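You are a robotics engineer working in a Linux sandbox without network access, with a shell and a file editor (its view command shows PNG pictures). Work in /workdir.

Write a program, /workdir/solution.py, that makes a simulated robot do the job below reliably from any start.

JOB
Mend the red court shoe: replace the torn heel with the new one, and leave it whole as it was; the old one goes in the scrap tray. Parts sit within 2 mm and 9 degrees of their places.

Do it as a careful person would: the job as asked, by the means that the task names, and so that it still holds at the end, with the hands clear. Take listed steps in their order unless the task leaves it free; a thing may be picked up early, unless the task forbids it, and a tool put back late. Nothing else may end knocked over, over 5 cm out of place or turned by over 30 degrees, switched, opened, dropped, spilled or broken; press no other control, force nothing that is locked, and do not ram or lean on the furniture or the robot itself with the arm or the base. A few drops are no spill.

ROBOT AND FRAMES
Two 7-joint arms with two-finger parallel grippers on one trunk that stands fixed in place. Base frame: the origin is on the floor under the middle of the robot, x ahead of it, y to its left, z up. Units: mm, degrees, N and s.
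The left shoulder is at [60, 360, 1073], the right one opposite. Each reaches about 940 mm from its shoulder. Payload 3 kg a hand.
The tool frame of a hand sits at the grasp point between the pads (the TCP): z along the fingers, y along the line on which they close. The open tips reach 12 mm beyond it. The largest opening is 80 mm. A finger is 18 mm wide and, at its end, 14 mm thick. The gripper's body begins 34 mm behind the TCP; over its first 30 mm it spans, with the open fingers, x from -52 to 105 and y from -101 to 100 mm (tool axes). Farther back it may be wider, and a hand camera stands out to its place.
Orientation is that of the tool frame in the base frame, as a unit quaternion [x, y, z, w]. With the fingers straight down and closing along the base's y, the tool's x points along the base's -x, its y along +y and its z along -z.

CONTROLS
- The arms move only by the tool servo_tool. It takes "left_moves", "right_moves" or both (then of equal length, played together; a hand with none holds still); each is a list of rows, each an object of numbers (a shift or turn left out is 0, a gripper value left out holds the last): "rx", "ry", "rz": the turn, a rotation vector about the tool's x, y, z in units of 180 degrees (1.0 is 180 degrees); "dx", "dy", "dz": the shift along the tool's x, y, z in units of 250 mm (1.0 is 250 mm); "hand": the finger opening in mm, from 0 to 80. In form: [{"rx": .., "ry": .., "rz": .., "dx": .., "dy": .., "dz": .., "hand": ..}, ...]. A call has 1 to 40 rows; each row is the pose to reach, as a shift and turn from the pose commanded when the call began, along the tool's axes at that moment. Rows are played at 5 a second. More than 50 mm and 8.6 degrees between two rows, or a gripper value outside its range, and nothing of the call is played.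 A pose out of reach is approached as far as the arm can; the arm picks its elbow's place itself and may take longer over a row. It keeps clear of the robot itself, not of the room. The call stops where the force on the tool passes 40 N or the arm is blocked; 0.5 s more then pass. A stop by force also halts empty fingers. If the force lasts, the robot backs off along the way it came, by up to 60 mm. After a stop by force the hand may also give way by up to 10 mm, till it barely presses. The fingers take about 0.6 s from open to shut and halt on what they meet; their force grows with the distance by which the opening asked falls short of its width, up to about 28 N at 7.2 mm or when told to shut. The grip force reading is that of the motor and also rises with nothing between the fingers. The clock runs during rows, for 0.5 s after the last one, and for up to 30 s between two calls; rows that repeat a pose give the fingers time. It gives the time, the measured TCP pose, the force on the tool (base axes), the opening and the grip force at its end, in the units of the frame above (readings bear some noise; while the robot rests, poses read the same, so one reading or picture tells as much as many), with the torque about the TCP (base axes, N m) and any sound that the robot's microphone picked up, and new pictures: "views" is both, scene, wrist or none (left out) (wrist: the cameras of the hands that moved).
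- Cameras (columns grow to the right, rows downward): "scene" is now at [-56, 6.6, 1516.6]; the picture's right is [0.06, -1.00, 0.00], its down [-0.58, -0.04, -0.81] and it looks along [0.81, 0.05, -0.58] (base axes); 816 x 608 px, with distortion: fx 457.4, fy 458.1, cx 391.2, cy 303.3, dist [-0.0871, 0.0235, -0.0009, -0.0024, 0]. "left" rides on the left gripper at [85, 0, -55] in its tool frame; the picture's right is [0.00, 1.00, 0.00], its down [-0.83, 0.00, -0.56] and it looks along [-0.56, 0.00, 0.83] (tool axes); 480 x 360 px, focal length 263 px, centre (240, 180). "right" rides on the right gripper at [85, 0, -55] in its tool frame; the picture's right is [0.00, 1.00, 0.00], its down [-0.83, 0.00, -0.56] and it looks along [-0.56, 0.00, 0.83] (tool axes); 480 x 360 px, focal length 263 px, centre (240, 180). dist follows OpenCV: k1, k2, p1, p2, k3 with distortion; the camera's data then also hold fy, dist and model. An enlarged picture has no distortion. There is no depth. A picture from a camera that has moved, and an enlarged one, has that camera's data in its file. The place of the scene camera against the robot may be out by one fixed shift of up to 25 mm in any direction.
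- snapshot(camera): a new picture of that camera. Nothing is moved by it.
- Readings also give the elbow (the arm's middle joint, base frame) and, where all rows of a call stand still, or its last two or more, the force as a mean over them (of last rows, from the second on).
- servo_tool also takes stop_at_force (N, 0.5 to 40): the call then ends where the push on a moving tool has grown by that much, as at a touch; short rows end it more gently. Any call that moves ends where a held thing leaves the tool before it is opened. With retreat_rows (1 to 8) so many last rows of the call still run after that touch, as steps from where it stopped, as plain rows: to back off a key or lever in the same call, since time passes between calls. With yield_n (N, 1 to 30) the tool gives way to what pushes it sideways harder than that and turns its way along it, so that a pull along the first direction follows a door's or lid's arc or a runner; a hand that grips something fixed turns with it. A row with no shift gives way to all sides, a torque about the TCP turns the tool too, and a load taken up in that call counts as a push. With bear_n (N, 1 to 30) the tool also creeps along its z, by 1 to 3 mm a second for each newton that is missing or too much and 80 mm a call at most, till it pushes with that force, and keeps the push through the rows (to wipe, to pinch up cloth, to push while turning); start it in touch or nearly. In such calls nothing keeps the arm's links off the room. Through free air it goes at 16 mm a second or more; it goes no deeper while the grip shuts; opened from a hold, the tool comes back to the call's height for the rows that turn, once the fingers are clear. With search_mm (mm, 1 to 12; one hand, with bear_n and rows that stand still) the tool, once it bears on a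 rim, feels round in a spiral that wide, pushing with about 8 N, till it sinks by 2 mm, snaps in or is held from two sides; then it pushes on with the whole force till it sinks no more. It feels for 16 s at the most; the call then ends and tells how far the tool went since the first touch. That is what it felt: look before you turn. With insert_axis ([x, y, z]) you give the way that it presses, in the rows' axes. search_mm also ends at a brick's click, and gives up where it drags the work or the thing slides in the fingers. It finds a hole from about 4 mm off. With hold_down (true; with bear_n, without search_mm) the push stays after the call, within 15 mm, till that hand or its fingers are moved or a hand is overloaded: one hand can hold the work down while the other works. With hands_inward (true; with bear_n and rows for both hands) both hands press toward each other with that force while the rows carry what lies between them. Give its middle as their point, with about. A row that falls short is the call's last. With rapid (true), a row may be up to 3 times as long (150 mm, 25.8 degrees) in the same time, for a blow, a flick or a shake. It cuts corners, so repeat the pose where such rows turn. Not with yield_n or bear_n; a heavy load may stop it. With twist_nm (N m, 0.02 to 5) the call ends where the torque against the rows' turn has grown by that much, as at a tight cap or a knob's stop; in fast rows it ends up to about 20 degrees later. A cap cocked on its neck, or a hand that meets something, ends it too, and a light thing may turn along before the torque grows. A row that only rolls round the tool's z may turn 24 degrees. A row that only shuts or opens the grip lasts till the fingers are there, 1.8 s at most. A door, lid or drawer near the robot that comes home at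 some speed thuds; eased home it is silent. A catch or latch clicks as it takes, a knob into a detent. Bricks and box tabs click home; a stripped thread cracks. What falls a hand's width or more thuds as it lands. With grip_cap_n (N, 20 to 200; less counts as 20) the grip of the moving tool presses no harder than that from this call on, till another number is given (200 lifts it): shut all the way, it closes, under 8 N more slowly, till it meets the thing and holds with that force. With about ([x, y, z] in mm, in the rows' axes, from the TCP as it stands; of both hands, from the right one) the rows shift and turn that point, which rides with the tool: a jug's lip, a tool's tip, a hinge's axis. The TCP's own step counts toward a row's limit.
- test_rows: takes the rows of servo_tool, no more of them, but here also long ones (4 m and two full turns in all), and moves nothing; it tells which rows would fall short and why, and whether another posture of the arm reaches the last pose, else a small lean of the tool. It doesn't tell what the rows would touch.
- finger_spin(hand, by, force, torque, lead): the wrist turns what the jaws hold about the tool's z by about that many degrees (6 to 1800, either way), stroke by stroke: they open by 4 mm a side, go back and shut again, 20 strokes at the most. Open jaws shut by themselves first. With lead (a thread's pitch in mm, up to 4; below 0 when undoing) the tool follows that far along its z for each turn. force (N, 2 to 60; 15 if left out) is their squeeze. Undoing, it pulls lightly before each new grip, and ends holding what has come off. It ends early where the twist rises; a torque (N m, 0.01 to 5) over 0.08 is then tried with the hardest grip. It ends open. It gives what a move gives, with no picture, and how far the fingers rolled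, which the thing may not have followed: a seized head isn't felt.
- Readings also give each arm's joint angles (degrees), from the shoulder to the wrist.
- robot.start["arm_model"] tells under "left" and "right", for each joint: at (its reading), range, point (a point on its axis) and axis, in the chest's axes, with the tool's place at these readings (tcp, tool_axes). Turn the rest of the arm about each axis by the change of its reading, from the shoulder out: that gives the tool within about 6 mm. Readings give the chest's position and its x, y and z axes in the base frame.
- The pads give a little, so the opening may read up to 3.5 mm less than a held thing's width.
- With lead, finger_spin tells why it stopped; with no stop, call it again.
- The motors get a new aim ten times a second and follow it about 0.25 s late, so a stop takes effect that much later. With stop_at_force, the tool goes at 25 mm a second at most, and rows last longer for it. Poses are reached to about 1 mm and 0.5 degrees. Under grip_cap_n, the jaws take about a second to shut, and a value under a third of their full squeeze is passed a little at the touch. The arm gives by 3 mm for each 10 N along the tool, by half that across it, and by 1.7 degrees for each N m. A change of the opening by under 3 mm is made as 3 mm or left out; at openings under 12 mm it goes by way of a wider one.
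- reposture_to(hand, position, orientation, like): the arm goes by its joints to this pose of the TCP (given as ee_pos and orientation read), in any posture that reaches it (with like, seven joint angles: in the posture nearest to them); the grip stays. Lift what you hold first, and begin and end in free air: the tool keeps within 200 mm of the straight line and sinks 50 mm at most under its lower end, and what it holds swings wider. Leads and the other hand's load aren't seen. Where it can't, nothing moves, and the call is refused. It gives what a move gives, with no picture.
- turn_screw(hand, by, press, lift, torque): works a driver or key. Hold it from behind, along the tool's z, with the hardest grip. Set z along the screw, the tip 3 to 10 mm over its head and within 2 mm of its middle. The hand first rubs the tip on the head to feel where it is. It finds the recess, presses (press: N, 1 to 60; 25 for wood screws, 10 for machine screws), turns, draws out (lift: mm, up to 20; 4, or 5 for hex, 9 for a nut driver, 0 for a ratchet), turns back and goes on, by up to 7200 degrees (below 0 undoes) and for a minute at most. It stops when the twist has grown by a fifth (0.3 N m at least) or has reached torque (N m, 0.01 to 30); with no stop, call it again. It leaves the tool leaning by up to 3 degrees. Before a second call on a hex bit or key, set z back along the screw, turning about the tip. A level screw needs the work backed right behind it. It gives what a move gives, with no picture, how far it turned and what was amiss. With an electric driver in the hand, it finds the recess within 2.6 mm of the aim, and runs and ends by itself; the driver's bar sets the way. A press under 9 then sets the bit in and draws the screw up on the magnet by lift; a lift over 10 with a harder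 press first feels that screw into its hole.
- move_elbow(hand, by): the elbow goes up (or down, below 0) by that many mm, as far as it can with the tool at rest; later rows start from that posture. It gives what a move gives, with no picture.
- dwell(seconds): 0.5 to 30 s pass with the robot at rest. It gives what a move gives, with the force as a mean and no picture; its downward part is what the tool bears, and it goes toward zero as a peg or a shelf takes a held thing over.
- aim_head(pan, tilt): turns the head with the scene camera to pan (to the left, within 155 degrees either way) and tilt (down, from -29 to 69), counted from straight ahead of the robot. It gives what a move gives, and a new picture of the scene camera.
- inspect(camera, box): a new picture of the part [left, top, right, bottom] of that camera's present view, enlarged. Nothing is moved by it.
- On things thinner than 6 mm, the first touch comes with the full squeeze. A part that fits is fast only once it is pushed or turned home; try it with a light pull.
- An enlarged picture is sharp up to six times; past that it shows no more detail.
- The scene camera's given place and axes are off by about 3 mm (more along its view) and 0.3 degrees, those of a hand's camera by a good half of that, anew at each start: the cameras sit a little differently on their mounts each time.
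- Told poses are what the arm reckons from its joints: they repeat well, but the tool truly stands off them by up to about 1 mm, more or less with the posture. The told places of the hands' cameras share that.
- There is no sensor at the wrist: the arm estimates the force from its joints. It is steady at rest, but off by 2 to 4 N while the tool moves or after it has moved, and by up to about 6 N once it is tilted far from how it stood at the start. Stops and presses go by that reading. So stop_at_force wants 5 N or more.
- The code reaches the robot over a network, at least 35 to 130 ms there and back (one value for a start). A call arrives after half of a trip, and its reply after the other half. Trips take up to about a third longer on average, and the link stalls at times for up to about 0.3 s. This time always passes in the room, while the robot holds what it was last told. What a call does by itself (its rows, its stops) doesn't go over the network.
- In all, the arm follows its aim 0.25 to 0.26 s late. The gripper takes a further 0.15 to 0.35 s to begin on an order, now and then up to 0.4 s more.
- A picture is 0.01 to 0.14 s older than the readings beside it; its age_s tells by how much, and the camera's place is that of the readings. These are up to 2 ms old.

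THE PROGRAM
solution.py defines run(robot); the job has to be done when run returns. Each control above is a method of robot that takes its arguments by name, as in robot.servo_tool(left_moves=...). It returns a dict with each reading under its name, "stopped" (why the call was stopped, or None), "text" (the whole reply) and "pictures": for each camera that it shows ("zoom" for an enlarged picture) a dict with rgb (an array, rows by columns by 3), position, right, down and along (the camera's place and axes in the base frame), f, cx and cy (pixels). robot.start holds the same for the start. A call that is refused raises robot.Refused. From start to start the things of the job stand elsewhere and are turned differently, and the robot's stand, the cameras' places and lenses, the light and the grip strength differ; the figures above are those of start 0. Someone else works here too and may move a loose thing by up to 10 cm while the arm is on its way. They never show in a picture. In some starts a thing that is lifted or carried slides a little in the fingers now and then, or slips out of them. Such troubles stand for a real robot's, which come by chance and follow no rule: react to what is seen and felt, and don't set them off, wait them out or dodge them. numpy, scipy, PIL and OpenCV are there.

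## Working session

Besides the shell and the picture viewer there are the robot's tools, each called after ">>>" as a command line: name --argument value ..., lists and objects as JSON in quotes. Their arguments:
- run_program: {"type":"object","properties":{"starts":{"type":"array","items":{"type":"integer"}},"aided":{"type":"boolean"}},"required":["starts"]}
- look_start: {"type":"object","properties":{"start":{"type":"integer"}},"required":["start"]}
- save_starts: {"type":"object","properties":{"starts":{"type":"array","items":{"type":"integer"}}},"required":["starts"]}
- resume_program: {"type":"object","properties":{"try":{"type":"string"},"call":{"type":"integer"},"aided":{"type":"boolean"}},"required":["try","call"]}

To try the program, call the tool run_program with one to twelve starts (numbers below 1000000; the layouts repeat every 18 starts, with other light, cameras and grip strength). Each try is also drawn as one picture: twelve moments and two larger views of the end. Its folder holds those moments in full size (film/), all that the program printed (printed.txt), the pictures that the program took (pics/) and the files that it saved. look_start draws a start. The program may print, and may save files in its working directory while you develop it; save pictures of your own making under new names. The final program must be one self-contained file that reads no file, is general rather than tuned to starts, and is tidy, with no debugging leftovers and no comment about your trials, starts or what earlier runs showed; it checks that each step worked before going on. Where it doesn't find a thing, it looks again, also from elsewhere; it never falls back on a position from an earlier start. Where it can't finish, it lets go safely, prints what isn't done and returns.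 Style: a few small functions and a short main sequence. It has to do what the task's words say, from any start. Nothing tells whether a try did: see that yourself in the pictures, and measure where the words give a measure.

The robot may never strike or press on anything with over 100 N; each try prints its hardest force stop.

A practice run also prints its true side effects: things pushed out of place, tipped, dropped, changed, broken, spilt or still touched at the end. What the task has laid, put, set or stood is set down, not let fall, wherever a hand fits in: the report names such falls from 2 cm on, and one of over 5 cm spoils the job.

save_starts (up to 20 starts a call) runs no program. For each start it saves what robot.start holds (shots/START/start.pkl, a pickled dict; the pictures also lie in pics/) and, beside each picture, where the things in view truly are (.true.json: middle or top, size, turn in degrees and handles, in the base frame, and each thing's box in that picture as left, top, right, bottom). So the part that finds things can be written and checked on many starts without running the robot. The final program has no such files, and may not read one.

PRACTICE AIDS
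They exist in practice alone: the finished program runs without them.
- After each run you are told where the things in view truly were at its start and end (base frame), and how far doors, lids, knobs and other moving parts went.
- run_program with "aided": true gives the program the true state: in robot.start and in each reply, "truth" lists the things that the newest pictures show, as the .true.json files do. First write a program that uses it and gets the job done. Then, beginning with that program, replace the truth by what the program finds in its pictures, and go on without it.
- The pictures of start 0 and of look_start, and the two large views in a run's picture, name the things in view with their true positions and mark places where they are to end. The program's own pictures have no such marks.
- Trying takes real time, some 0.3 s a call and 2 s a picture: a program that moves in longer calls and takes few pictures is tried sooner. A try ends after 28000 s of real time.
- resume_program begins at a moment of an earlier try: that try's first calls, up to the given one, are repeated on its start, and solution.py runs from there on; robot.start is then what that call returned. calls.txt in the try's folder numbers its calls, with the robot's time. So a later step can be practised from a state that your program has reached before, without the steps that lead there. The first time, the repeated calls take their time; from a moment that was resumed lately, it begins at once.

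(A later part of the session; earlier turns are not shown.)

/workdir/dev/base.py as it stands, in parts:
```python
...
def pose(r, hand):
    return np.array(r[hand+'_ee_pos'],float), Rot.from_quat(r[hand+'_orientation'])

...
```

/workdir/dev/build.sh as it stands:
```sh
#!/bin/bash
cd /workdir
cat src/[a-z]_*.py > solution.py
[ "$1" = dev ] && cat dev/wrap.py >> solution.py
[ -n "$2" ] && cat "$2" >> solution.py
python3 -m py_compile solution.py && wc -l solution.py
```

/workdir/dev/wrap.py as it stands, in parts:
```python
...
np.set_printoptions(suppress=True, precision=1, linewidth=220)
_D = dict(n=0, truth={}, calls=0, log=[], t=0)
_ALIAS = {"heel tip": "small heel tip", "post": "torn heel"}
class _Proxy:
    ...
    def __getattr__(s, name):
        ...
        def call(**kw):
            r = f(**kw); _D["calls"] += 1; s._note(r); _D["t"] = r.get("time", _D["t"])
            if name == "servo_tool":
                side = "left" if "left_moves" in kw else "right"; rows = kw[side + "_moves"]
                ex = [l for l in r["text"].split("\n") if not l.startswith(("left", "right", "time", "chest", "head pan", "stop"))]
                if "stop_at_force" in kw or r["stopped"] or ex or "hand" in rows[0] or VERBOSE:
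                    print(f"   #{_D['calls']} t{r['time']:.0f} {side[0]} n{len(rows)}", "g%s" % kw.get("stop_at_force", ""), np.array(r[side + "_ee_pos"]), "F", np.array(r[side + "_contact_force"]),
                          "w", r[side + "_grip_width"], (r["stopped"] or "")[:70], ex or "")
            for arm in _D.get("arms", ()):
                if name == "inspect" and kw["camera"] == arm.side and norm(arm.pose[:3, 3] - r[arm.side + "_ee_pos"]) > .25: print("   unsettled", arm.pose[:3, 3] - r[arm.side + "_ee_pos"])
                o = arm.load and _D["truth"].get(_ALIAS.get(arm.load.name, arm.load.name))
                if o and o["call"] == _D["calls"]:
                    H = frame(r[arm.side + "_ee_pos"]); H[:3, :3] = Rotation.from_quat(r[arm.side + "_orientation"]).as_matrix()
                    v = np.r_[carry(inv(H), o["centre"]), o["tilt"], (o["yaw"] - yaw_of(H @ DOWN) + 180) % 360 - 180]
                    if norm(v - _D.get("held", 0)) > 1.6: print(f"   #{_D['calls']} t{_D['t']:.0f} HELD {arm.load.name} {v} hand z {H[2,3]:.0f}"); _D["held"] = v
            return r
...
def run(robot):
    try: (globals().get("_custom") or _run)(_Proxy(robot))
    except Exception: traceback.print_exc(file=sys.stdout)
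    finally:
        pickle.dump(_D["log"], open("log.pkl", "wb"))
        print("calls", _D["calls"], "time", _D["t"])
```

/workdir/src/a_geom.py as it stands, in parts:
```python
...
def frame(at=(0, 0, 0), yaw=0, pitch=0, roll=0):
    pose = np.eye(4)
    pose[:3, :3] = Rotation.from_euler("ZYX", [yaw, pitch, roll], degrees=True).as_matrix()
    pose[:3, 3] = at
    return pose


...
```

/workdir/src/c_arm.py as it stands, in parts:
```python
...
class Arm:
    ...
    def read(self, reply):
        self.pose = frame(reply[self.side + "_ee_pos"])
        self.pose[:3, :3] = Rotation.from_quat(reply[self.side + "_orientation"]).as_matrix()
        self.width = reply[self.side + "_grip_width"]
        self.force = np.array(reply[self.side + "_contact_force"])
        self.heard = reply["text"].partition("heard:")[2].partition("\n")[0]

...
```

>>> run_program --starts '[1,2,3,4,5,6,7,8]' --aided true

```text
start 1: the program ran to its end; ended at 11 s after 6 calls; force stops 0; side effects: none; picture: runs/010_start1/film.png
truly, at the start (base frame, mm): new heel middle [719.0, 233.0, 873.0], turned -90.0 degrees; small heel tip middle [761.0, -27.0, 1006.0], turned 90.0 degrees; torn heel middle [761.0, -26.0, 984.0], turned 90.0 degrees; scrap tray top [731.0, -136.0, 854.0], turned -87.0 degrees; scrap tray middle [731.0, -136.0, 864.0], turned -87.0 degrees; red court shoe middle [762.0, 65.0, 945.0], turned 90.0 degrees
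truly, at the end (base frame, mm): new heel middle [719.0, 233.0, 873.0], turned -90.0 degrees; small heel tip middle [761.0, -27.0, 1006.0], turned 90.0 degrees; torn heel middle [761.0, -26.0, 984.0], turned 90.0 degrees; scrap tray top [731.0, -136.0, 854.0], turned -87.0 degrees; red court shoe middle [762.0, 65.0, 945.0], turned 90.0 degrees; scrap tray middle [731.0, -136.0, 864.0], turned -87.0 degrees; drilled block middle [656.0, 93.0, 862.0], turned -93.0 degrees; leaflet middle [940.0, 107.0, 983.0], turned -90.0 degrees; top stock chest drawer middle [755.0, 150.0, 723.0], slid to 0.0 (shut 0.0, open 343.0)
truly, parts that move: top stock chest drawer slides from 0 (shut) to 343 (open) mm: 0 at the start, 0 to 0 on the way, 0 at the end
== find_shoe #0 t0
 search shoe stand r100 score 0.66 [ 775.  -35. 1007.] ypr [90.  0.  0.]  
 refine shoe stand share 0.72 [ 775.5  -35.5 1007. ] ypr [89.4 -0.   0. ]  [1] 
Traceback (most recent call last):
  File "solution.py", line 761, in run
    try: (globals().get("_custom") or _run)(_Proxy(robot))
         ~~~~~~~~~~~~~~~~~~~~~~~~~~~~~~~~~~^^^^^^^^^^^^^^^
  File "solution.py", line 678, in run
    step(work)
    ~~~~^^^^^^
  File "solution.py", line 748, in g
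    try: r = f(*a, **k)
             ~^^^^^^^^^
  File "solution.py", line 593, in find_shoe
    work.seat = work.locate(work.right, HEAD, rough, lifted(rough @ TIP_GRIP, HOVER + 10), 45, slack=(9, 9, 5, 0.2, 0.2, 1))
                ~~~~~~~~~~~^^^^^^^^^^^^^^^^^^^^^^^^^^^^^^^^^^^^^^^^^^^^^^^^^^^^^^^^^^^^^^^^^^^^^^^^^^^^^^^^^^^^^^^^^^^^^^^^^
  File "solution.py", line 489, in locate
    pictures = [arm.look_past_load(pose[:3, 3], shape.size + radius)]
                ~~~~~~~~~~~~~~~~~~^^^^^^^^^^^^^^^^^^^^^^^^^^^^^^^^^^
  File "solution.py", line 381, in look_past_load
    picture = self.look(point, size)
  File "solution.py", line 374, in look
    picture = dict(enlarge(self.robot, self.side, camera, point, size), position=camera["position"])
                   ~~~~~~~^^^^^^^^^^^^^^^^^^^^^^^^^^^^^^^^^^^^^^^^^^^^
  File "solution.py", line 263, in enlarge
    picture = robot.inspect(camera=name, box=box)["pictures"]["zoom"]
              ~~~~~~~~~~~~~^^^^^^^^^^^^^^^^^^^^^^
  File "solution.py", line 712, in call
    if name == "inspect" and kw["camera"] == arm.side and norm(arm.pose[:3, 3] - r[arm.side + "_ee_pos"]) > .25: print("   unsettled", arm.pose[:3, 3] - r[arm.side + "_ee_pos"])
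                                                                                 ~^^^^^^^^^^^^^^^^^^^^^^
KeyError: 'right_ee_pos'
calls 6 time 11.3

start 2: the program ran to its end; ended at 11 s after 6 calls; force stops 0; side effects: none; picture: runs/010_start2/film.png
truly, at the start (base frame, mm): new heel middle [614.0, 83.0, 873.0], turned 123.0 degrees; small heel tip middle [711.0, -76.0, 1006.0], turned 90.0 degrees; torn heel middle [711.0, -76.0, 984.0], turned 90.0 degrees; scrap tray top [665.0, -190.0, 854.0], turned -91.0 degrees; red court shoe middle [712.0, 15.0, 945.0], turned 90.0 degrees; scrap tray middle [665.0, -190.0, 864.0], turned -91.0 degrees; drilled block middle [620.0, -58.0, 862.0], turned -76.0 degrees; leaflet middle [880.0, 48.0, 983.0], turned -88.0 degrees
truly, at the end (base frame, mm): new heel middle [614.0, 83.0, 873.0], turned 123.0 degrees; small heel tip middle [711.0, -76.0, 1006.0], turned 90.0 degrees; torn heel middle [711.0, -76.0, 984.0], turned 90.0 degrees; scrap tray top [665.0, -190.0, 854.0], turned -91.0 degrees; red court shoe middle [712.0, 15.0, 945.0], turned 90.0 degrees; drilled block middle [620.0, -58.0, 862.0], turned -76.0 degrees; scrap tray middle [665.0, -190.0, 864.0], turned -91.0 degrees; leaflet middle [880.0, 48.0, 983.0], turned -88.0 degrees; top stock chest drawer middle [705.0, 100.0, 723.0], slid to 0.0 (shut 0.0, open 343.0)
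truly, parts that move: top stock chest drawer slides from 0 (shut) to 343 (open) mm: 0 at the start, 0 to 0 on the way, 0 at the end
== find_shoe #0 t0
 search shoe stand r100 score 0.66 [ 720.  -60. 1007.] ypr [90.  0.  0.]  
 refine shoe stand share 0.68 [ 719.2  -58.2 1007. ] ypr [90.9  0.   0. ]  [1] 
Traceback (most recent call last):
  File "solution.py", line 761, in run
    try: (globals().get("_custom") or _run)(_Proxy(robot))
         ~~~~~~~~~~~~~~~~~~~~~~~~~~~~~~~~~~^^^^^^^^^^^^^^^
  File "solution.py", line 678, in run
    step(work)
    ~~~~^^^^^^
  File "solution.py", line 748, in g
    try: r = f(*a, **k)
             ~^^^^^^^^^
  File "solution.py", line 593, in find_shoe
    work.seat = work.locate(work.right, HEAD, rough, lifted(rough @ TIP_GRIP, HOVER + 10), 45, slack=(9, 9, 5, 0.2, 0.2, 1))
                ~~~~~~~~~~~^^^^^^^^^^^^^^^^^^^^^^^^^^^^^^^^^^^^^^^^^^^^^^^^^^^^^^^^^^^^^^^^^^^^^^^^^^^^^^^^^^^^^^^^^^^^^^^^^
  File "solution.py", line 489, in locate
    pictures = [arm.look_past_load(pose[:3, 3], shape.size + radius)]
                ~~~~~~~~~~~~~~~~~~^^^^^^^^^^^^^^^^^^^^^^^^^^^^^^^^^^
  File "solution.py", line 381, in look_past_load
    picture = self.look(point, size)
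  File "solution.py", line 374, in look
    picture = dict(enlarge(self.robot, self.side, camera, point, size), position=camera["position"])
                   ~~~~~~~^^^^^^^^^^^^^^^^^^^^^^^^^^^^^^^^^^^^^^^^^^^^
  File "solution.py", line 263, in enlarge
    picture = robot.inspect(camera=name, box=box)["pictures"]["zoom"]
              ~~~~~~~~~~~~~^^^^^^^^^^^^^^^^^^^^^^
  File "solution.py", line 712, in call
    if name == "inspect" and kw["camera"] == arm.side and norm(arm.pose[:3, 3] - r[arm.side + "_ee_pos"]) > .25: print("   unsettled", arm.pose[:3, 3] - r[arm.side + "_ee_pos"])
                                                                                 ~^^^^^^^^^^^^^^^^^^^^^^
KeyError: 'right_ee_pos'
calls 6 time 11.1

start 3: the program ran to its end; ended at 12 s after 6 calls; force stops 0; side effects: none; picture: runs/010_start3/film.png
truly, at the start (base frame, mm): new heel middle [606.0, 148.0, 873.0], turned -50.0 degrees; small heel tip middle [711.0, -27.0, 1006.0], turned 90.0 degrees; torn heel middle [711.0, -26.0, 984.0], turned 90.0 degrees; scrap tray top [679.0, -135.0, 854.0], turned -89.0 degrees; scrap tray middle [679.0, -135.0, 864.0], turned -89.0 degrees; red court shoe middle [712.0, 65.0, 945.0], turned 90.0 degrees; drilled block middle [607.0, 59.0, 862.0], turned -66.0 degrees
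truly, at the end (base frame, mm): new heel middle [606.0, 148.0, 873.0], turned -50.0 degrees; small heel tip middle [711.0, -27.0, 1006.0], turned 90.0 degrees; torn heel middle [711.0, -26.0, 984.0], turned 90.0 degrees; scrap tray top [679.0, -135.0, 854.0], turned -89.0 degrees; red court shoe middle [712.0, 65.0, 945.0], turned 90.0 degrees; drilled block middle [607.0, 59.0, 862.0], turned -66.0 degrees; scrap tray middle [679.0, -135.0, 864.0], turned -89.0 degrees; leaflet middle [873.0, 107.0, 983.0], turned -90.0 degrees; top stock chest drawer middle [705.0, 150.0, 723.0], slid to 0.0 (shut 0.0, open 343.0)
truly, parts that move: top stock chest drawer slides from 0 (shut) to 343 (open) mm: 0 at the start, 0 to 0 on the way, 0 at the end
== find_shoe #0 t0
 search shoe stand r100 score 0.67 [ 730.  -15. 1007.] ypr [90.  0.  0.]  
 refine shoe stand share 0.72 [ 727.9  -15.2 1007. ] ypr [90.3  0.   0. ]  [1] 
Traceback (most recent call last):
  File "solution.py", line 761, in run
    try: (globals().get("_custom") or _run)(_Proxy(robot))
         ~~~~~~~~~~~~~~~~~~~~~~~~~~~~~~~~~~^^^^^^^^^^^^^^^
  File "solution.py", line 678, in run
    step(work)
    ~~~~^^^^^^
  File "solution.py", line 748, in g
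    try: r = f(*a, **k)
             ~^^^^^^^^^
  File "solution.py", line 593, in find_shoe
    work.seat = work.locate(work.right, HEAD, rough, lifted(rough @ TIP_GRIP, HOVER + 10), 45, slack=(9, 9, 5, 0.2, 0.2, 1))
                ~~~~~~~~~~~^^^^^^^^^^^^^^^^^^^^^^^^^^^^^^^^^^^^^^^^^^^^^^^^^^^^^^^^^^^^^^^^^^^^^^^^^^^^^^^^^^^^^^^^^^^^^^^^^
  File "solution.py", line 489, in locate
    pictures = [arm.look_past_load(pose[:3, 3], shape.size + radius)]
                ~~~~~~~~~~~~~~~~~~^^^^^^^^^^^^^^^^^^^^^^^^^^^^^^^^^^
  File "solution.py", line 381, in look_past_load
    picture = self.look(point, size)
  File "solution.py", line 374, in look
    picture = dict(enlarge(self.robot, self.side, camera, point, size), position=camera["position"])
                   ~~~~~~~^^^^^^^^^^^^^^^^^^^^^^^^^^^^^^^^^^^^^^^^^^^^
  File "solution.py", line 263, in enlarge
    picture = robot.inspect(camera=name, box=box)["pictures"]["zoom"]
              ~~~~~~~~~~~~~^^^^^^^^^^^^^^^^^^^^^^
  File "solution.py", line 712, in call
    if name == "inspect" and kw["camera"] == arm.side and norm(arm.pose[:3, 3] - r[arm.side + "_ee_pos"]) > .25: print("   unsettled", arm.pose[:3, 3] - r[arm.side + "_ee_pos"])
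                                                                                 ~^^^^^^^^^^^^^^^^^^^^^^
KeyError: 'right_ee_pos'
calls 6 time 11.7

start 4: the program ran to its end; ended at 11 s after 6 calls; force stops 0; side effects: none; picture: runs/010_start4/film.png
truly, at the start (base frame, mm): new heel middle [676.0, 137.0, 873.0], turned -27.0 degrees; small heel tip middle [711.0, -176.0, 1006.0], turned 90.0 degrees; torn heel middle [711.0, -176.0, 984.0], turned 90.0 degrees; scrap tray top [702.0, -279.0, 854.0], turned -86.0 degrees; scrap tray middle [702.0, -279.0, 864.0], turned -86.0 degrees; red court shoe middle [712.0, -85.0, 945.0], turned 90.0 degrees; drilled block middle [606.0, -144.0, 862.0], turned -67.0 degrees
truly, at the end (base frame, mm): new heel middle [676.0, 137.0, 873.0], turned -27.0 degrees; small heel tip middle [711.0, -176.0, 1006.0], turned 90.0 degrees; torn heel middle [711.0, -176.0, 984.0], turned 90.0 degrees; scrap tray top [702.0, -279.0, 854.0], turned -86.0 degrees; red court shoe middle [712.0, -85.0, 945.0], turned 90.0 degrees; drilled block middle [606.0, -144.0, 862.0], turned -67.0 degrees; scrap tray middle [702.0, -279.0, 864.0], turned -86.0 degrees; leaflet middle [899.0, -102.0, 983.0], turned -90.0 degrees; top stock chest drawer middle [705.0, 0.0, 723.0], slid to 0.0 (shut 0.0, open 343.0)
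truly, parts that move: top stock chest drawer slides from 0 (shut) to 343 (open) mm: 0 at the start, 0 to 0 on the way, 0 at the end
== find_shoe #0 t0
 search shoe stand r100 score 0.65 [ 710. -180. 1007.] ypr [90.  0.  0.]  
 refine shoe stand share 0.69 [ 711.5 -181.  1007. ] ypr [90.7  0.   0. ]  [1] 
Traceback (most recent call last):
  File "solution.py", line 761, in run
    try: (globals().get("_custom") or _run)(_Proxy(robot))
         ~~~~~~~~~~~~~~~~~~~~~~~~~~~~~~~~~~^^^^^^^^^^^^^^^
  File "solution.py", line 678, in run
    step(work)
    ~~~~^^^^^^
  File "solution.py", line 748, in g
    try: r = f(*a, **k)
             ~^^^^^^^^^
  File "solution.py", line 593, in find_shoe
    work.seat = work.locate(work.right, HEAD, rough, lifted(rough @ TIP_GRIP, HOVER + 10), 45, slack=(9, 9, 5, 0.2, 0.2, 1))
                ~~~~~~~~~~~^^^^^^^^^^^^^^^^^^^^^^^^^^^^^^^^^^^^^^^^^^^^^^^^^^^^^^^^^^^^^^^^^^^^^^^^^^^^^^^^^^^^^^^^^^^^^^^^^
  File "solution.py", line 489, in locate
    pictures = [arm.look_past_load(pose[:3, 3], shape.size + radius)]
                ~~~~~~~~~~~~~~~~~~^^^^^^^^^^^^^^^^^^^^^^^^^^^^^^^^^^
  File "solution.py", line 381, in look_past_load
    picture = self.look(point, size)
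  File "solution.py", line 374, in look
    picture = dict(enlarge(self.robot, self.side, camera, point, size), position=camera["position"])
                   ~~~~~~~^^^^^^^^^^^^^^^^^^^^^^^^^^^^^^^^^^^^^^^^^^^^
  File "solution.py", line 263, in enlarge
    picture = robot.inspect(camera=name, box=box)["pictures"]["zoom"]
              ~~~~~~~~~~~~~^^^^^^^^^^^^^^^^^^^^^^
  File "solution.py", line 712, in call
    if name == "inspect" and kw["camera"] == arm.side and norm(arm.pose[:3, 3] - r[arm.side + "_ee_pos"]) > .25: print("   unsettled", arm.pose[:3, 3] - r[arm.side + "_ee_pos"])
                                                                                 ~^^^^^^^^^^^^^^^^^^^^^^
KeyError: 'right_ee_pos'
calls 6 time 10.8

start 5: the program ran to its end; ended at 12 s after 6 calls; force stops 0; side effects: none; picture: runs/010_start5/film.png
truly, at the start (base frame, mm): new heel middle [729.0, 179.0, 873.0], turned -50.0 degrees; small heel tip middle [711.0, -177.0, 1006.0], turned 90.0 degrees; torn heel middle [711.0, -176.0, 984.0], turned 90.0 degrees; scrap tray top [643.0, -291.0, 854.0], turned -95.0 degrees; red court shoe middle [712.0, -85.0, 945.0], turned 90.0 degrees; scrap tray middle [643.0, -291.0, 864.0], turned -95.0 degrees; drilled block middle [598.0, -150.0, 862.0], turned -73.0 degrees
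truly, at the end (base frame, mm): new heel middle [729.0, 179.0, 873.0], turned -50.0 degrees; small heel tip middle [711.0, -177.0, 1006.0], turned 90.0 degrees; torn heel middle [711.0, -176.0, 984.0], turned 90.0 degrees; scrap tray top [643.0, -291.0, 854.0], turned -95.0 degrees; red court shoe middle [712.0, -85.0, 945.0], turned 90.0 degrees; drilled block middle [598.0, -150.0, 862.0], turned -73.0 degrees; leaflet middle [891.0, -109.0, 983.0], turned -90.0 degrees; scrap tray middle [643.0, -291.0, 864.0], turned -95.0 degrees; top stock chest drawer middle [705.0, 0.0, 723.0], slid to 0.0 (shut 0.0, open 343.0)
truly, parts that move: top stock chest drawer slides from 0 (shut) to 343 (open) mm: 0 at the start, 0 to 0 on the way, 0 at the end
== find_shoe #0 t0
 search shoe stand r100 score 0.65 [ 730. -165. 1007.] ypr [90.  0.  0.]  
 refine shoe stand share 0.73 [ 731.5 -165.3 1007. ] ypr [90.1  0.   0. ]  [1] 
Traceback (most recent call last):
  File "solution.py", line 761, in run
    try: (globals().get("_custom") or _run)(_Proxy(robot))
         ~~~~~~~~~~~~~~~~~~~~~~~~~~~~~~~~~~^^^^^^^^^^^^^^^
  File "solution.py", line 678, in run
    step(work)
    ~~~~^^^^^^
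  File "solution.py", line 748, in g
    try: r = f(*a, **k)
             ~^^^^^^^^^
  File "solution.py", line 593, in find_shoe
    work.seat = work.locate(work.right, HEAD, rough, lifted(rough @ TIP_GRIP, HOVER + 10), 45, slack=(9, 9, 5, 0.2, 0.2, 1))
                ~~~~~~~~~~~^^^^^^^^^^^^^^^^^^^^^^^^^^^^^^^^^^^^^^^^^^^^^^^^^^^^^^^^^^^^^^^^^^^^^^^^^^^^^^^^^^^^^^^^^^^^^^^^^
  File "solution.py", line 489, in locate
    pictures = [arm.look_past_load(pose[:3, 3], shape.size + radius)]
                ~~~~~~~~~~~~~~~~~~^^^^^^^^^^^^^^^^^^^^^^^^^^^^^^^^^^
  File "solution.py", line 381, in look_past_load
    picture = self.look(point, size)
  File "solution.py", line 374, in look
    picture = dict(enlarge(self.robot, self.side, camera, point, size), position=camera["position"])
                   ~~~~~~~^^^^^^^^^^^^^^^^^^^^^^^^^^^^^^^^^^^^^^^^^^^^
  File "solution.py", line 263, in enlarge
    picture = robot.inspect(camera=name, box=box)["pictures"]["zoom"]
              ~~~~~~~~~~~~~^^^^^^^^^^^^^^^^^^^^^^
  File "solution.py", line 712, in call
    if name == "inspect" and kw["camera"] == arm.side and norm(arm.pose[:3, 3] - r[arm.side + "_ee_pos"]) > .25: print("   unsettled", arm.pose[:3, 3] - r[arm.side + "_ee_pos"])
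                                                                                 ~^^^^^^^^^^^^^^^^^^^^^^
KeyError: 'right_ee_pos'
calls 6 time 11.4

start 6: the program ran to its end; ended at 11 s after 6 calls; force stops 0; side effects: none; picture: runs/010_start6/film.png
truly, at the start (base frame, mm): new heel middle [725.0, 230.0, 873.0], turned 80.0 degrees; small heel tip middle [761.0, -77.0, 1006.0], turned 90.0 degrees; torn heel middle [761.0, -76.0, 984.0], turned 90.0 degrees; scrap tray top [713.0, -185.0, 854.0], turned -81.0 degrees; scrap tray middle [713.0, -185.0, 864.0], turned -81.0 degrees
truly, at the end (base frame, mm): new heel middle [725.0, 230.0, 873.0], turned 80.0 degrees; small heel tip middle [761.0, -77.0, 1006.0], turned 90.0 degrees; torn heel middle [761.0, -76.0, 984.0], turned 90.0 degrees; scrap tray top [713.0, -185.0, 854.0], turned -81.0 degrees; red court shoe middle [762.0, 15.0, 945.0], turned 90.0 degrees; drilled block middle [666.0, 1.0, 862.0], turned -111.0 degrees; scrap tray middle [713.0, -185.0, 864.0], turned -81.0 degrees; leaflet middle [934.0, -5.0, 983.0], turned -94.0 degrees; top stock chest drawer middle [755.0, 100.0, 723.0], slid to 0.0 (shut 0.0, open 343.0)
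truly, parts that move: top stock chest drawer slides from 0 (shut) to 343 (open) mm: 0 at the start, 0 to 0 on the way, 0 at the end
== find_shoe #0 t0
 search shoe stand r100 score 0.64 [ 770.  -65. 1007.] ypr [90.  0.  0.]  
 refine shoe stand share 0.73 [ 766.2  -66.3 1007. ] ypr [89.5  0.   0. ]  [1] 
Traceback (most recent call last):
  File "solution.py", line 761, in run
    try: (globals().get("_custom") or _run)(_Proxy(robot))
         ~~~~~~~~~~~~~~~~~~~~~~~~~~~~~~~~~~^^^^^^^^^^^^^^^
  File "solution.py", line 678, in run
    step(work)
    ~~~~^^^^^^
  File "solution.py", line 748, in g
    try: r = f(*a, **k)
             ~^^^^^^^^^
  File "solution.py", line 593, in find_shoe
    work.seat = work.locate(work.right, HEAD, rough, lifted(rough @ TIP_GRIP, HOVER + 10), 45, slack=(9, 9, 5, 0.2, 0.2, 1))
                ~~~~~~~~~~~^^^^^^^^^^^^^^^^^^^^^^^^^^^^^^^^^^^^^^^^^^^^^^^^^^^^^^^^^^^^^^^^^^^^^^^^^^^^^^^^^^^^^^^^^^^^^^^^^
  File "solution.py", line 489, in locate
    pictures = [arm.look_past_load(pose[:3, 3], shape.size + radius)]
                ~~~~~~~~~~~~~~~~~~^^^^^^^^^^^^^^^^^^^^^^^^^^^^^^^^^^
  File "solution.py", line 381, in look_past_load
    picture = self.look(point, size)
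  File "solution.py", line 374, in look
    picture = dict(enlarge(self.robot, self.side, camera, point, size), position=camera["position"])
                   ~~~~~~~^^^^^^^^^^^^^^^^^^^^^^^^^^^^^^^^^^^^^^^^^^^^
  File "solution.py", line 263, in enlarge
    picture = robot.inspect(camera=name, box=box)["pictures"]["zoom"]
              ~~~~~~~~~~~~~^^^^^^^^^^^^^^^^^^^^^^
  File "solution.py", line 712, in call
    if name == "inspect" and kw["camera"] == arm.side and norm(arm.pose[:3, 3] - r[arm.side + "_ee_pos"]) > .25: print("   unsettled", arm.pose[:3, 3] - r[arm.side + "_ee_pos"])
                                                                                 ~^^^^^^^^^^^^^^^^^^^^^^
KeyError: 'right_ee_pos'
calls 6 time 10.6

start 7: the program ran to its end; ended at 11 s after 6 calls; force stops 0; side effects: none; picture: runs/010_start7/film.png
truly, at the start (base frame, mm): new heel middle [639.0, 225.0, 873.0], turned 131.0 degrees; small heel tip middle [711.0, -77.0, 1006.0], turned 90.0 degrees; torn heel middle [711.0, -76.0, 984.0], turned 90.0 degrees; scrap tray top [674.0, -186.0, 854.0], turned -97.0 degrees; scrap tray middle [674.0, -186.0, 864.0], turned -97.0 degrees; red court shoe middle [712.0, 15.0, 945.0], turned 90.0 degrees
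truly, at the end (base frame, mm): new heel middle [639.0, 225.0, 873.0], turned 131.0 degrees; small heel tip middle [711.0, -77.0, 1006.0], turned 90.0 degrees; torn heel middle [711.0, -76.0, 984.0], turned 90.0 degrees; scrap tray top [674.0, -186.0, 854.0], turned -97.0 degrees; red court shoe middle [712.0, 15.0, 945.0], turned 90.0 degrees; scrap tray middle [674.0, -186.0, 864.0], turned -97.0 degrees; drilled block middle [607.0, 46.0, 862.0], turned -67.0 degrees; leaflet middle [878.0, -21.0, 983.0], turned -90.0 degrees; top stock chest drawer middle [705.0, 100.0, 723.0], slid to 0.0 (shut 0.0, open 343.0)
truly, parts that move: top stock chest drawer slides from 0 (shut) to 343 (open) mm: 0 at the start, 0 to 0 on the way, 0 at the end
== find_shoe #0 t0
 search shoe stand r100 score 0.65 [ 705.  -80. 1007.] ypr [90.  0.  0.]  
 refine shoe stand share 0.71 [ 705.4  -80.  1007. ] ypr [90.  0.  0.]  [1] 
Traceback (most recent call last):
  File "solution.py", line 761, in run
    try: (globals().get("_custom") or _run)(_Proxy(robot))
         ~~~~~~~~~~~~~~~~~~~~~~~~~~~~~~~~~~^^^^^^^^^^^^^^^
  File "solution.py", line 678, in run
    step(work)
    ~~~~^^^^^^
  File "solution.py", line 748, in g
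    try: r = f(*a, **k)
             ~^^^^^^^^^
  File "solution.py", line 593, in find_shoe
    work.seat = work.locate(work.right, HEAD, rough, lifted(rough @ TIP_GRIP, HOVER + 10), 45, slack=(9, 9, 5, 0.2, 0.2, 1))
                ~~~~~~~~~~~^^^^^^^^^^^^^^^^^^^^^^^^^^^^^^^^^^^^^^^^^^^^^^^^^^^^^^^^^^^^^^^^^^^^^^^^^^^^^^^^^^^^^^^^^^^^^^^^^
  File "solution.py", line 489, in locate
    pictures = [arm.look_past_load(pose[:3, 3], shape.size + radius)]
                ~~~~~~~~~~~~~~~~~~^^^^^^^^^^^^^^^^^^^^^^^^^^^^^^^^^^
  File "solution.py", line 381, in look_past_load
    picture = self.look(point, size)
  File "solution.py", line 374, in look
    picture = dict(enlarge(self.robot, self.side, camera, point, size), position=camera["position"])
                   ~~~~~~~^^^^^^^^^^^^^^^^^^^^^^^^^^^^^^^^^^^^^^^^^^^^
  File "solution.py", line 263, in enlarge
    picture = robot.inspect(camera=name, box=box)["pictures"]["zoom"]
              ~~~~~~~~~~~~~^^^^^^^^^^^^^^^^^^^^^^
  File "solution.py", line 712, in call
    if name == "inspect" and kw["camera"] == arm.side and norm(arm.pose[:3, 3] - r[arm.side + "_ee_pos"]) > .25: print("   unsettled", arm.pose[:3, 3] - r[arm.side + "_ee_pos"])
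                                                                                 ~^^^^^^^^^^^^^^^^^^^^^^
KeyError: 'right_ee_pos'
calls 6 time 10.8

start 8: the program ran to its end; ended at 11 s after 6 calls; force stops 0; side effects: none; picture: runs/010_start8/film.png
truly, at the start (base frame, mm): new heel middle [608.0, 148.0, 873.0], turned 38.0 degrees; small heel tip middle [711.0, -77.0, 1006.0], turned 90.0 degrees; torn heel middle [711.0, -76.0, 984.0], turned 90.0 degrees; scrap tray top [655.0, -185.0, 854.0], turned -95.0 degrees; scrap tray middle [655.0, -185.0, 864.0], turned -95.0 degrees; red court shoe middle [712.0, 15.0, 945.0], turned 90.0 degrees; drilled block middle [617.0, 19.0, 862.0], turned -116.0 degrees
truly, at the end (base frame, mm): new heel middle [608.0, 148.0, 873.0], turned 38.0 degrees; small heel tip middle [711.0, -77.0, 1006.0], turned 90.0 degrees; torn heel middle [711.0, -76.0, 984.0], turned 90.0 degrees; scrap tray top [655.0, -185.0, 854.0], turned -95.0 degrees; red court shoe middle [712.0, 15.0, 945.0], turned 90.0 degrees; drilled block middle [617.0, 19.0, 862.0], turned -116.0 degrees; scrap tray middle [655.0, -185.0, 864.0], turned -95.0 degrees; leaflet middle [879.0, -12.0, 983.0], turned -93.0 degrees; top stock chest drawer middle [705.0, 100.0, 723.0], slid to 0.0 (shut 0.0, open 343.0)
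truly, parts that move: top stock chest drawer slides from 0 (shut) to 343 (open) mm: 0 at the start, 0 to 0 on the way, 0 at the end
== find_shoe #0 t0
 search shoe stand r100 score 0.64 [ 700.  -75. 1007.] ypr [90.  0.  0.]  
 refine shoe stand share 0.71 [ 703.8  -76.1 1007. ] ypr [90.1  0.   0. ]  [1] 
Traceback (most recent call last):
  File "solution.py", line 761, in run
    try: (globals().get("_custom") or _run)(_Proxy(robot))
         ~~~~~~~~~~~~~~~~~~~~~~~~~~~~~~~~~~^^^^^^^^^^^^^^^
  File "solution.py", line 678, in run
    step(work)
    ~~~~^^^^^^
  File "solution.py", line 748, in g
    try: r = f(*a, **k)
             ~^^^^^^^^^
  File "solution.py", line 593, in find_shoe
    work.seat = work.locate(work.right, HEAD, rough, lifted(rough @ TIP_GRIP, HOVER + 10), 45, slack=(9, 9, 5, 0.2, 0.2, 1))
                ~~~~~~~~~~~^^^^^^^^^^^^^^^^^^^^^^^^^^^^^^^^^^^^^^^^^^^^^^^^^^^^^^^^^^^^^^^^^^^^^^^^^^^^^^^^^^^^^^^^^^^^^^^^^
  File "solution.py", line 489, in locate
    pictures = [arm.look_past_load(pose[:3, 3], shape.size + radius)]
                ~~~~~~~~~~~~~~~~~~^^^^^^^^^^^^^^^^^^^^^^^^^^^^^^^^^^
  File "solution.py", line 381, in look_past_load
    picture = self.look(point, size)
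  File "solution.py", line 374, in look
    picture = dict(enlarge(self.robot, self.side, camera, point, size), position=camera["position"])
                   ~~~~~~~^^^^^^^^^^^^^^^^^^^^^^^^^^^^^^^^^^^^^^^^^^^^
  File "solution.py", line 263, in enlarge
    picture = robot.inspect(camera=name, box=box)["pictures"]["zoom"]
              ~~~~~~~~~~~~~^^^^^^^^^^^^^^^^^^^^^^
  File "solution.py", line 712, in call
    if name == "inspect" and kw["camera"] == arm.side and norm(arm.pose[:3, 3] - r[arm.side + "_ee_pos"]) > .25: print("   unsettled", arm.pose[:3, 3] - r[arm.side + "_ee_pos"])
                                                                                 ~^^^^^^^^^^^^^^^^^^^^^^
KeyError: 'right_ee_pos'
calls 6 time 10.5
```

```bash
cd /workdir; python3 - <<'E'
s=open('dev/wrap.py').read()
import re
s=re.sub(r'\n +if name == "inspect" and kw.*','',s)
s=s.replace('''if o and o["call"] == _D["calls"]:
                    H = frame(r[arm.side + "_ee_pos"]); H[:3, :3] = Rotation.from_quat(r[arm.side + "_orientation"]).as_matrix()
''','''if o and o["call"] == _D["calls"]:
                    H = arm.pose.copy()
                    if arm.side + "_ee_pos" in r: H = frame(r[arm.side + "_ee_pos"]); H[:3, :3] = Rotation.from_quat(r[arm.side + "_orientation"]).as_matrix()
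''')
s=s.replace('''_D = dict(''','''_LOG = open("log.txt", "w", buffering=1); _print = print
def print(*a, **k): _print(*a, file=_LOG)
_D = dict(''')
s=s.replace('''    except Exception: traceback.print_exc(file=sys.stdout)''','''    except Exception as e: traceback.print_exc(file=_LOG); _print("EXC", repr(e))''')
open('dev/wrap.py','w').write(s)
E
dev/build.sh dev; rm -rf runs/010_*
```

```text
767 solution.py
```

>>> run_program --starts '[1]' --aided true

```text
start 1: the program ran to its end; ended at 83 s after 44 calls; force stops 0; side effects: re worn is still touched; picture: runs/011_start1/film.png
truly, at the start (base frame, mm): new heel middle [719.0, 233.0, 873.0], turned -90.0 degrees; small heel tip middle [761.0, -27.0, 1006.0], turned 90.0 degrees; torn heel middle [761.0, -26.0, 984.0], turned 90.0 degrees; scrap tray top [731.0, -136.0, 854.0], turned -87.0 degrees; scrap tray middle [731.0, -136.0, 864.0], turned -87.0 degrees; red court shoe middle [762.0, 65.0, 945.0], turned 90.0 degrees
truly, at the end (base frame, mm): new heel middle [719.0, 233.0, 873.0], turned -90.0 degrees; small heel tip middle [654.0, 93.0, 872.0], turned 0.0 degrees; torn heel middle [802.0, 77.0, 1052.0], turned 51.0 degrees; scrap tray top [731.0, -136.0, 854.0], turned -87.0 degrees; red court shoe middle [762.0, 65.0, 945.0], turned 90.0 degrees; leaflet middle [940.0, 107.0, 983.0], turned -90.0 degrees; drilled block middle [655.0, 93.0, 862.0], turned -93.0 degrees; scrap tray middle [731.0, -136.0, 864.0], turned -87.0 degrees; top stock chest drawer middle [755.0, 150.0, 723.0], slid to 0.0 (shut 0.0, open 343.0)
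truly, parts that move: top stock chest drawer slides from 0 (shut) to 343 (open) mm: 0 at the start, 0 to 0 on the way, 0 at the end; second stock chest drawer slides from 0 (shut) to 343 (open) mm: 0 at the start, 0 to 0 on the way, 0 at the end
EXC Astray('the scrap tray is not where it was')
```

```bash
cd /workdir; cat runs/01*_start1/log.txt | grep -v "^ search\| g \[" | cut -c1-170
```

```text
== find_shoe #0 t0
 refine shoe stand share 0.72 [ 775.5  -35.5 1007. ] ypr [89.4 -0.   0. ]  [1] 
 refine heel tip share 0.83 [ 761.6  -27.  1004.6] ypr [89.6 -0.1 -0.1] truth@8 [ 761.  -27. 1006.] y90 t0 [2, 3] 
== pull_tip #8 t13
   #10 t17 r n19 g5 [ 761.8  -25.7 1029.7] F [ 1.1 -1.4  1.7] w 0.0 stopped in row 12 (right hand): the force on the tool changed by as mu 
   #14 t28 l n16 g6 [ 758.3   74.6 1023.9] F [0.1 0.9 2.4] w 0.0 stopped in row 8 (left hand): the force on the tool changed by as much 
== take #15 t30
   #17 t34 r n12 g6 [ 761.8  -25.5 1022.4] F [ 0.3 -1.9  2.2] w 44.5  
   #19 t40 HELD heel tip [ 5.1 -0.  15.9  1.  -0.3] hand z 1052
 refine heel tip share 0.89 [ 762.   -27.7 1049.8] ypr [88.9 -0.4  0.6] truth@23 [ 762.  -27. 1050.] y89 t1 [4] in tool [ 5.5 -0.  17.3] -> [ 5.1 -0.5 17. ]
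== park_tip #23 t48
 refine drilled block share 0.96 [654.1  90.3 871.8] ypr [85.9 -0.1 -0.1] truth@25 [656.  93. 862.] y-93 t0 [5] 
   #26 t56 HELD heel tip [ 4.9  1.6 15.9  1.   0.3] hand z 952
 refine drilled block share 0.94 [655.4  91.3 872.1] ypr [86.7  0.2  0.3] truth@29 [656.  93. 862.] y-93 t0 [6, 7] 
== insert #29 t57
 refine heel tip share 0.90 [654.8  89.7 912.8] ypr [-0.5 -0.5  0.6] truth@30 [654.  91. 914.] y0 t1 [8] in tool [ 5.1 -0.5 17. ] -> [ 4.9 -0.5 17.1]
   #32 t59 HELD heel tip [ 5.4  0.7 16.7  0.  -0.3] hand z 906
   #33 t63 r n18 g5 [656.7  92.5 889.5] F [ 0.6 -0.8  3.2] w 24.7 stopped in row 15 (right hand): the force on the tool changed by as mu 
== scrap_torn_heel #35 t66
 refine scrap tray share 0.28 [800.8 174.7 875.8] ypr [67.  -0.1 -0. ] truth@37 [ 731. -136.  864.] y-87 t0 [10] 
== take #38 t72
   #40 t76 r n11 g6 [ 761.7  -31.4 1004.7] F [ 1.2 -2.4  2.3] w 55.9  
   #42 t81 HELD torn heel [ 3.1 -0.2 20.2  0.   0.9] hand z 1070
   !! Astray the scrap tray is not where it was
Traceback (most recent call last):
  File "solution.py", line 763, in run
    try: (globals().get("_custom") or _run)(_Proxy(robot))
         ~~~~~~~~~~~~~~~~~~~~~~~~~~~~~~~~~~^^^^^^^^^^^^^^^
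  File "solution.py", line 678, in run
    step(work)
    ~~~~^^^^^^
  File "solution.py", line 750, in g
    try: r = f(*a, **k)
             ~^^^^^^^^^
  File "solution.py", line 636, in scrap_torn_heel
    tray = work.places[TRAY.name] = work.locate(right, TRAY, tray, hover, 30, (-10, 0, 10))
                                    ~~~~~~~~~~~^^^^^^^^^^^^^^^^^^^^^^^^^^^^^^^^^^^^^^^^^^^^
  File "solution.py", line 498, in locate
    raise Astray(f"the {shape.name} is not where it was")
<run_path>.Astray: the scrap tray is not where it was
calls 44 time 82.8
```

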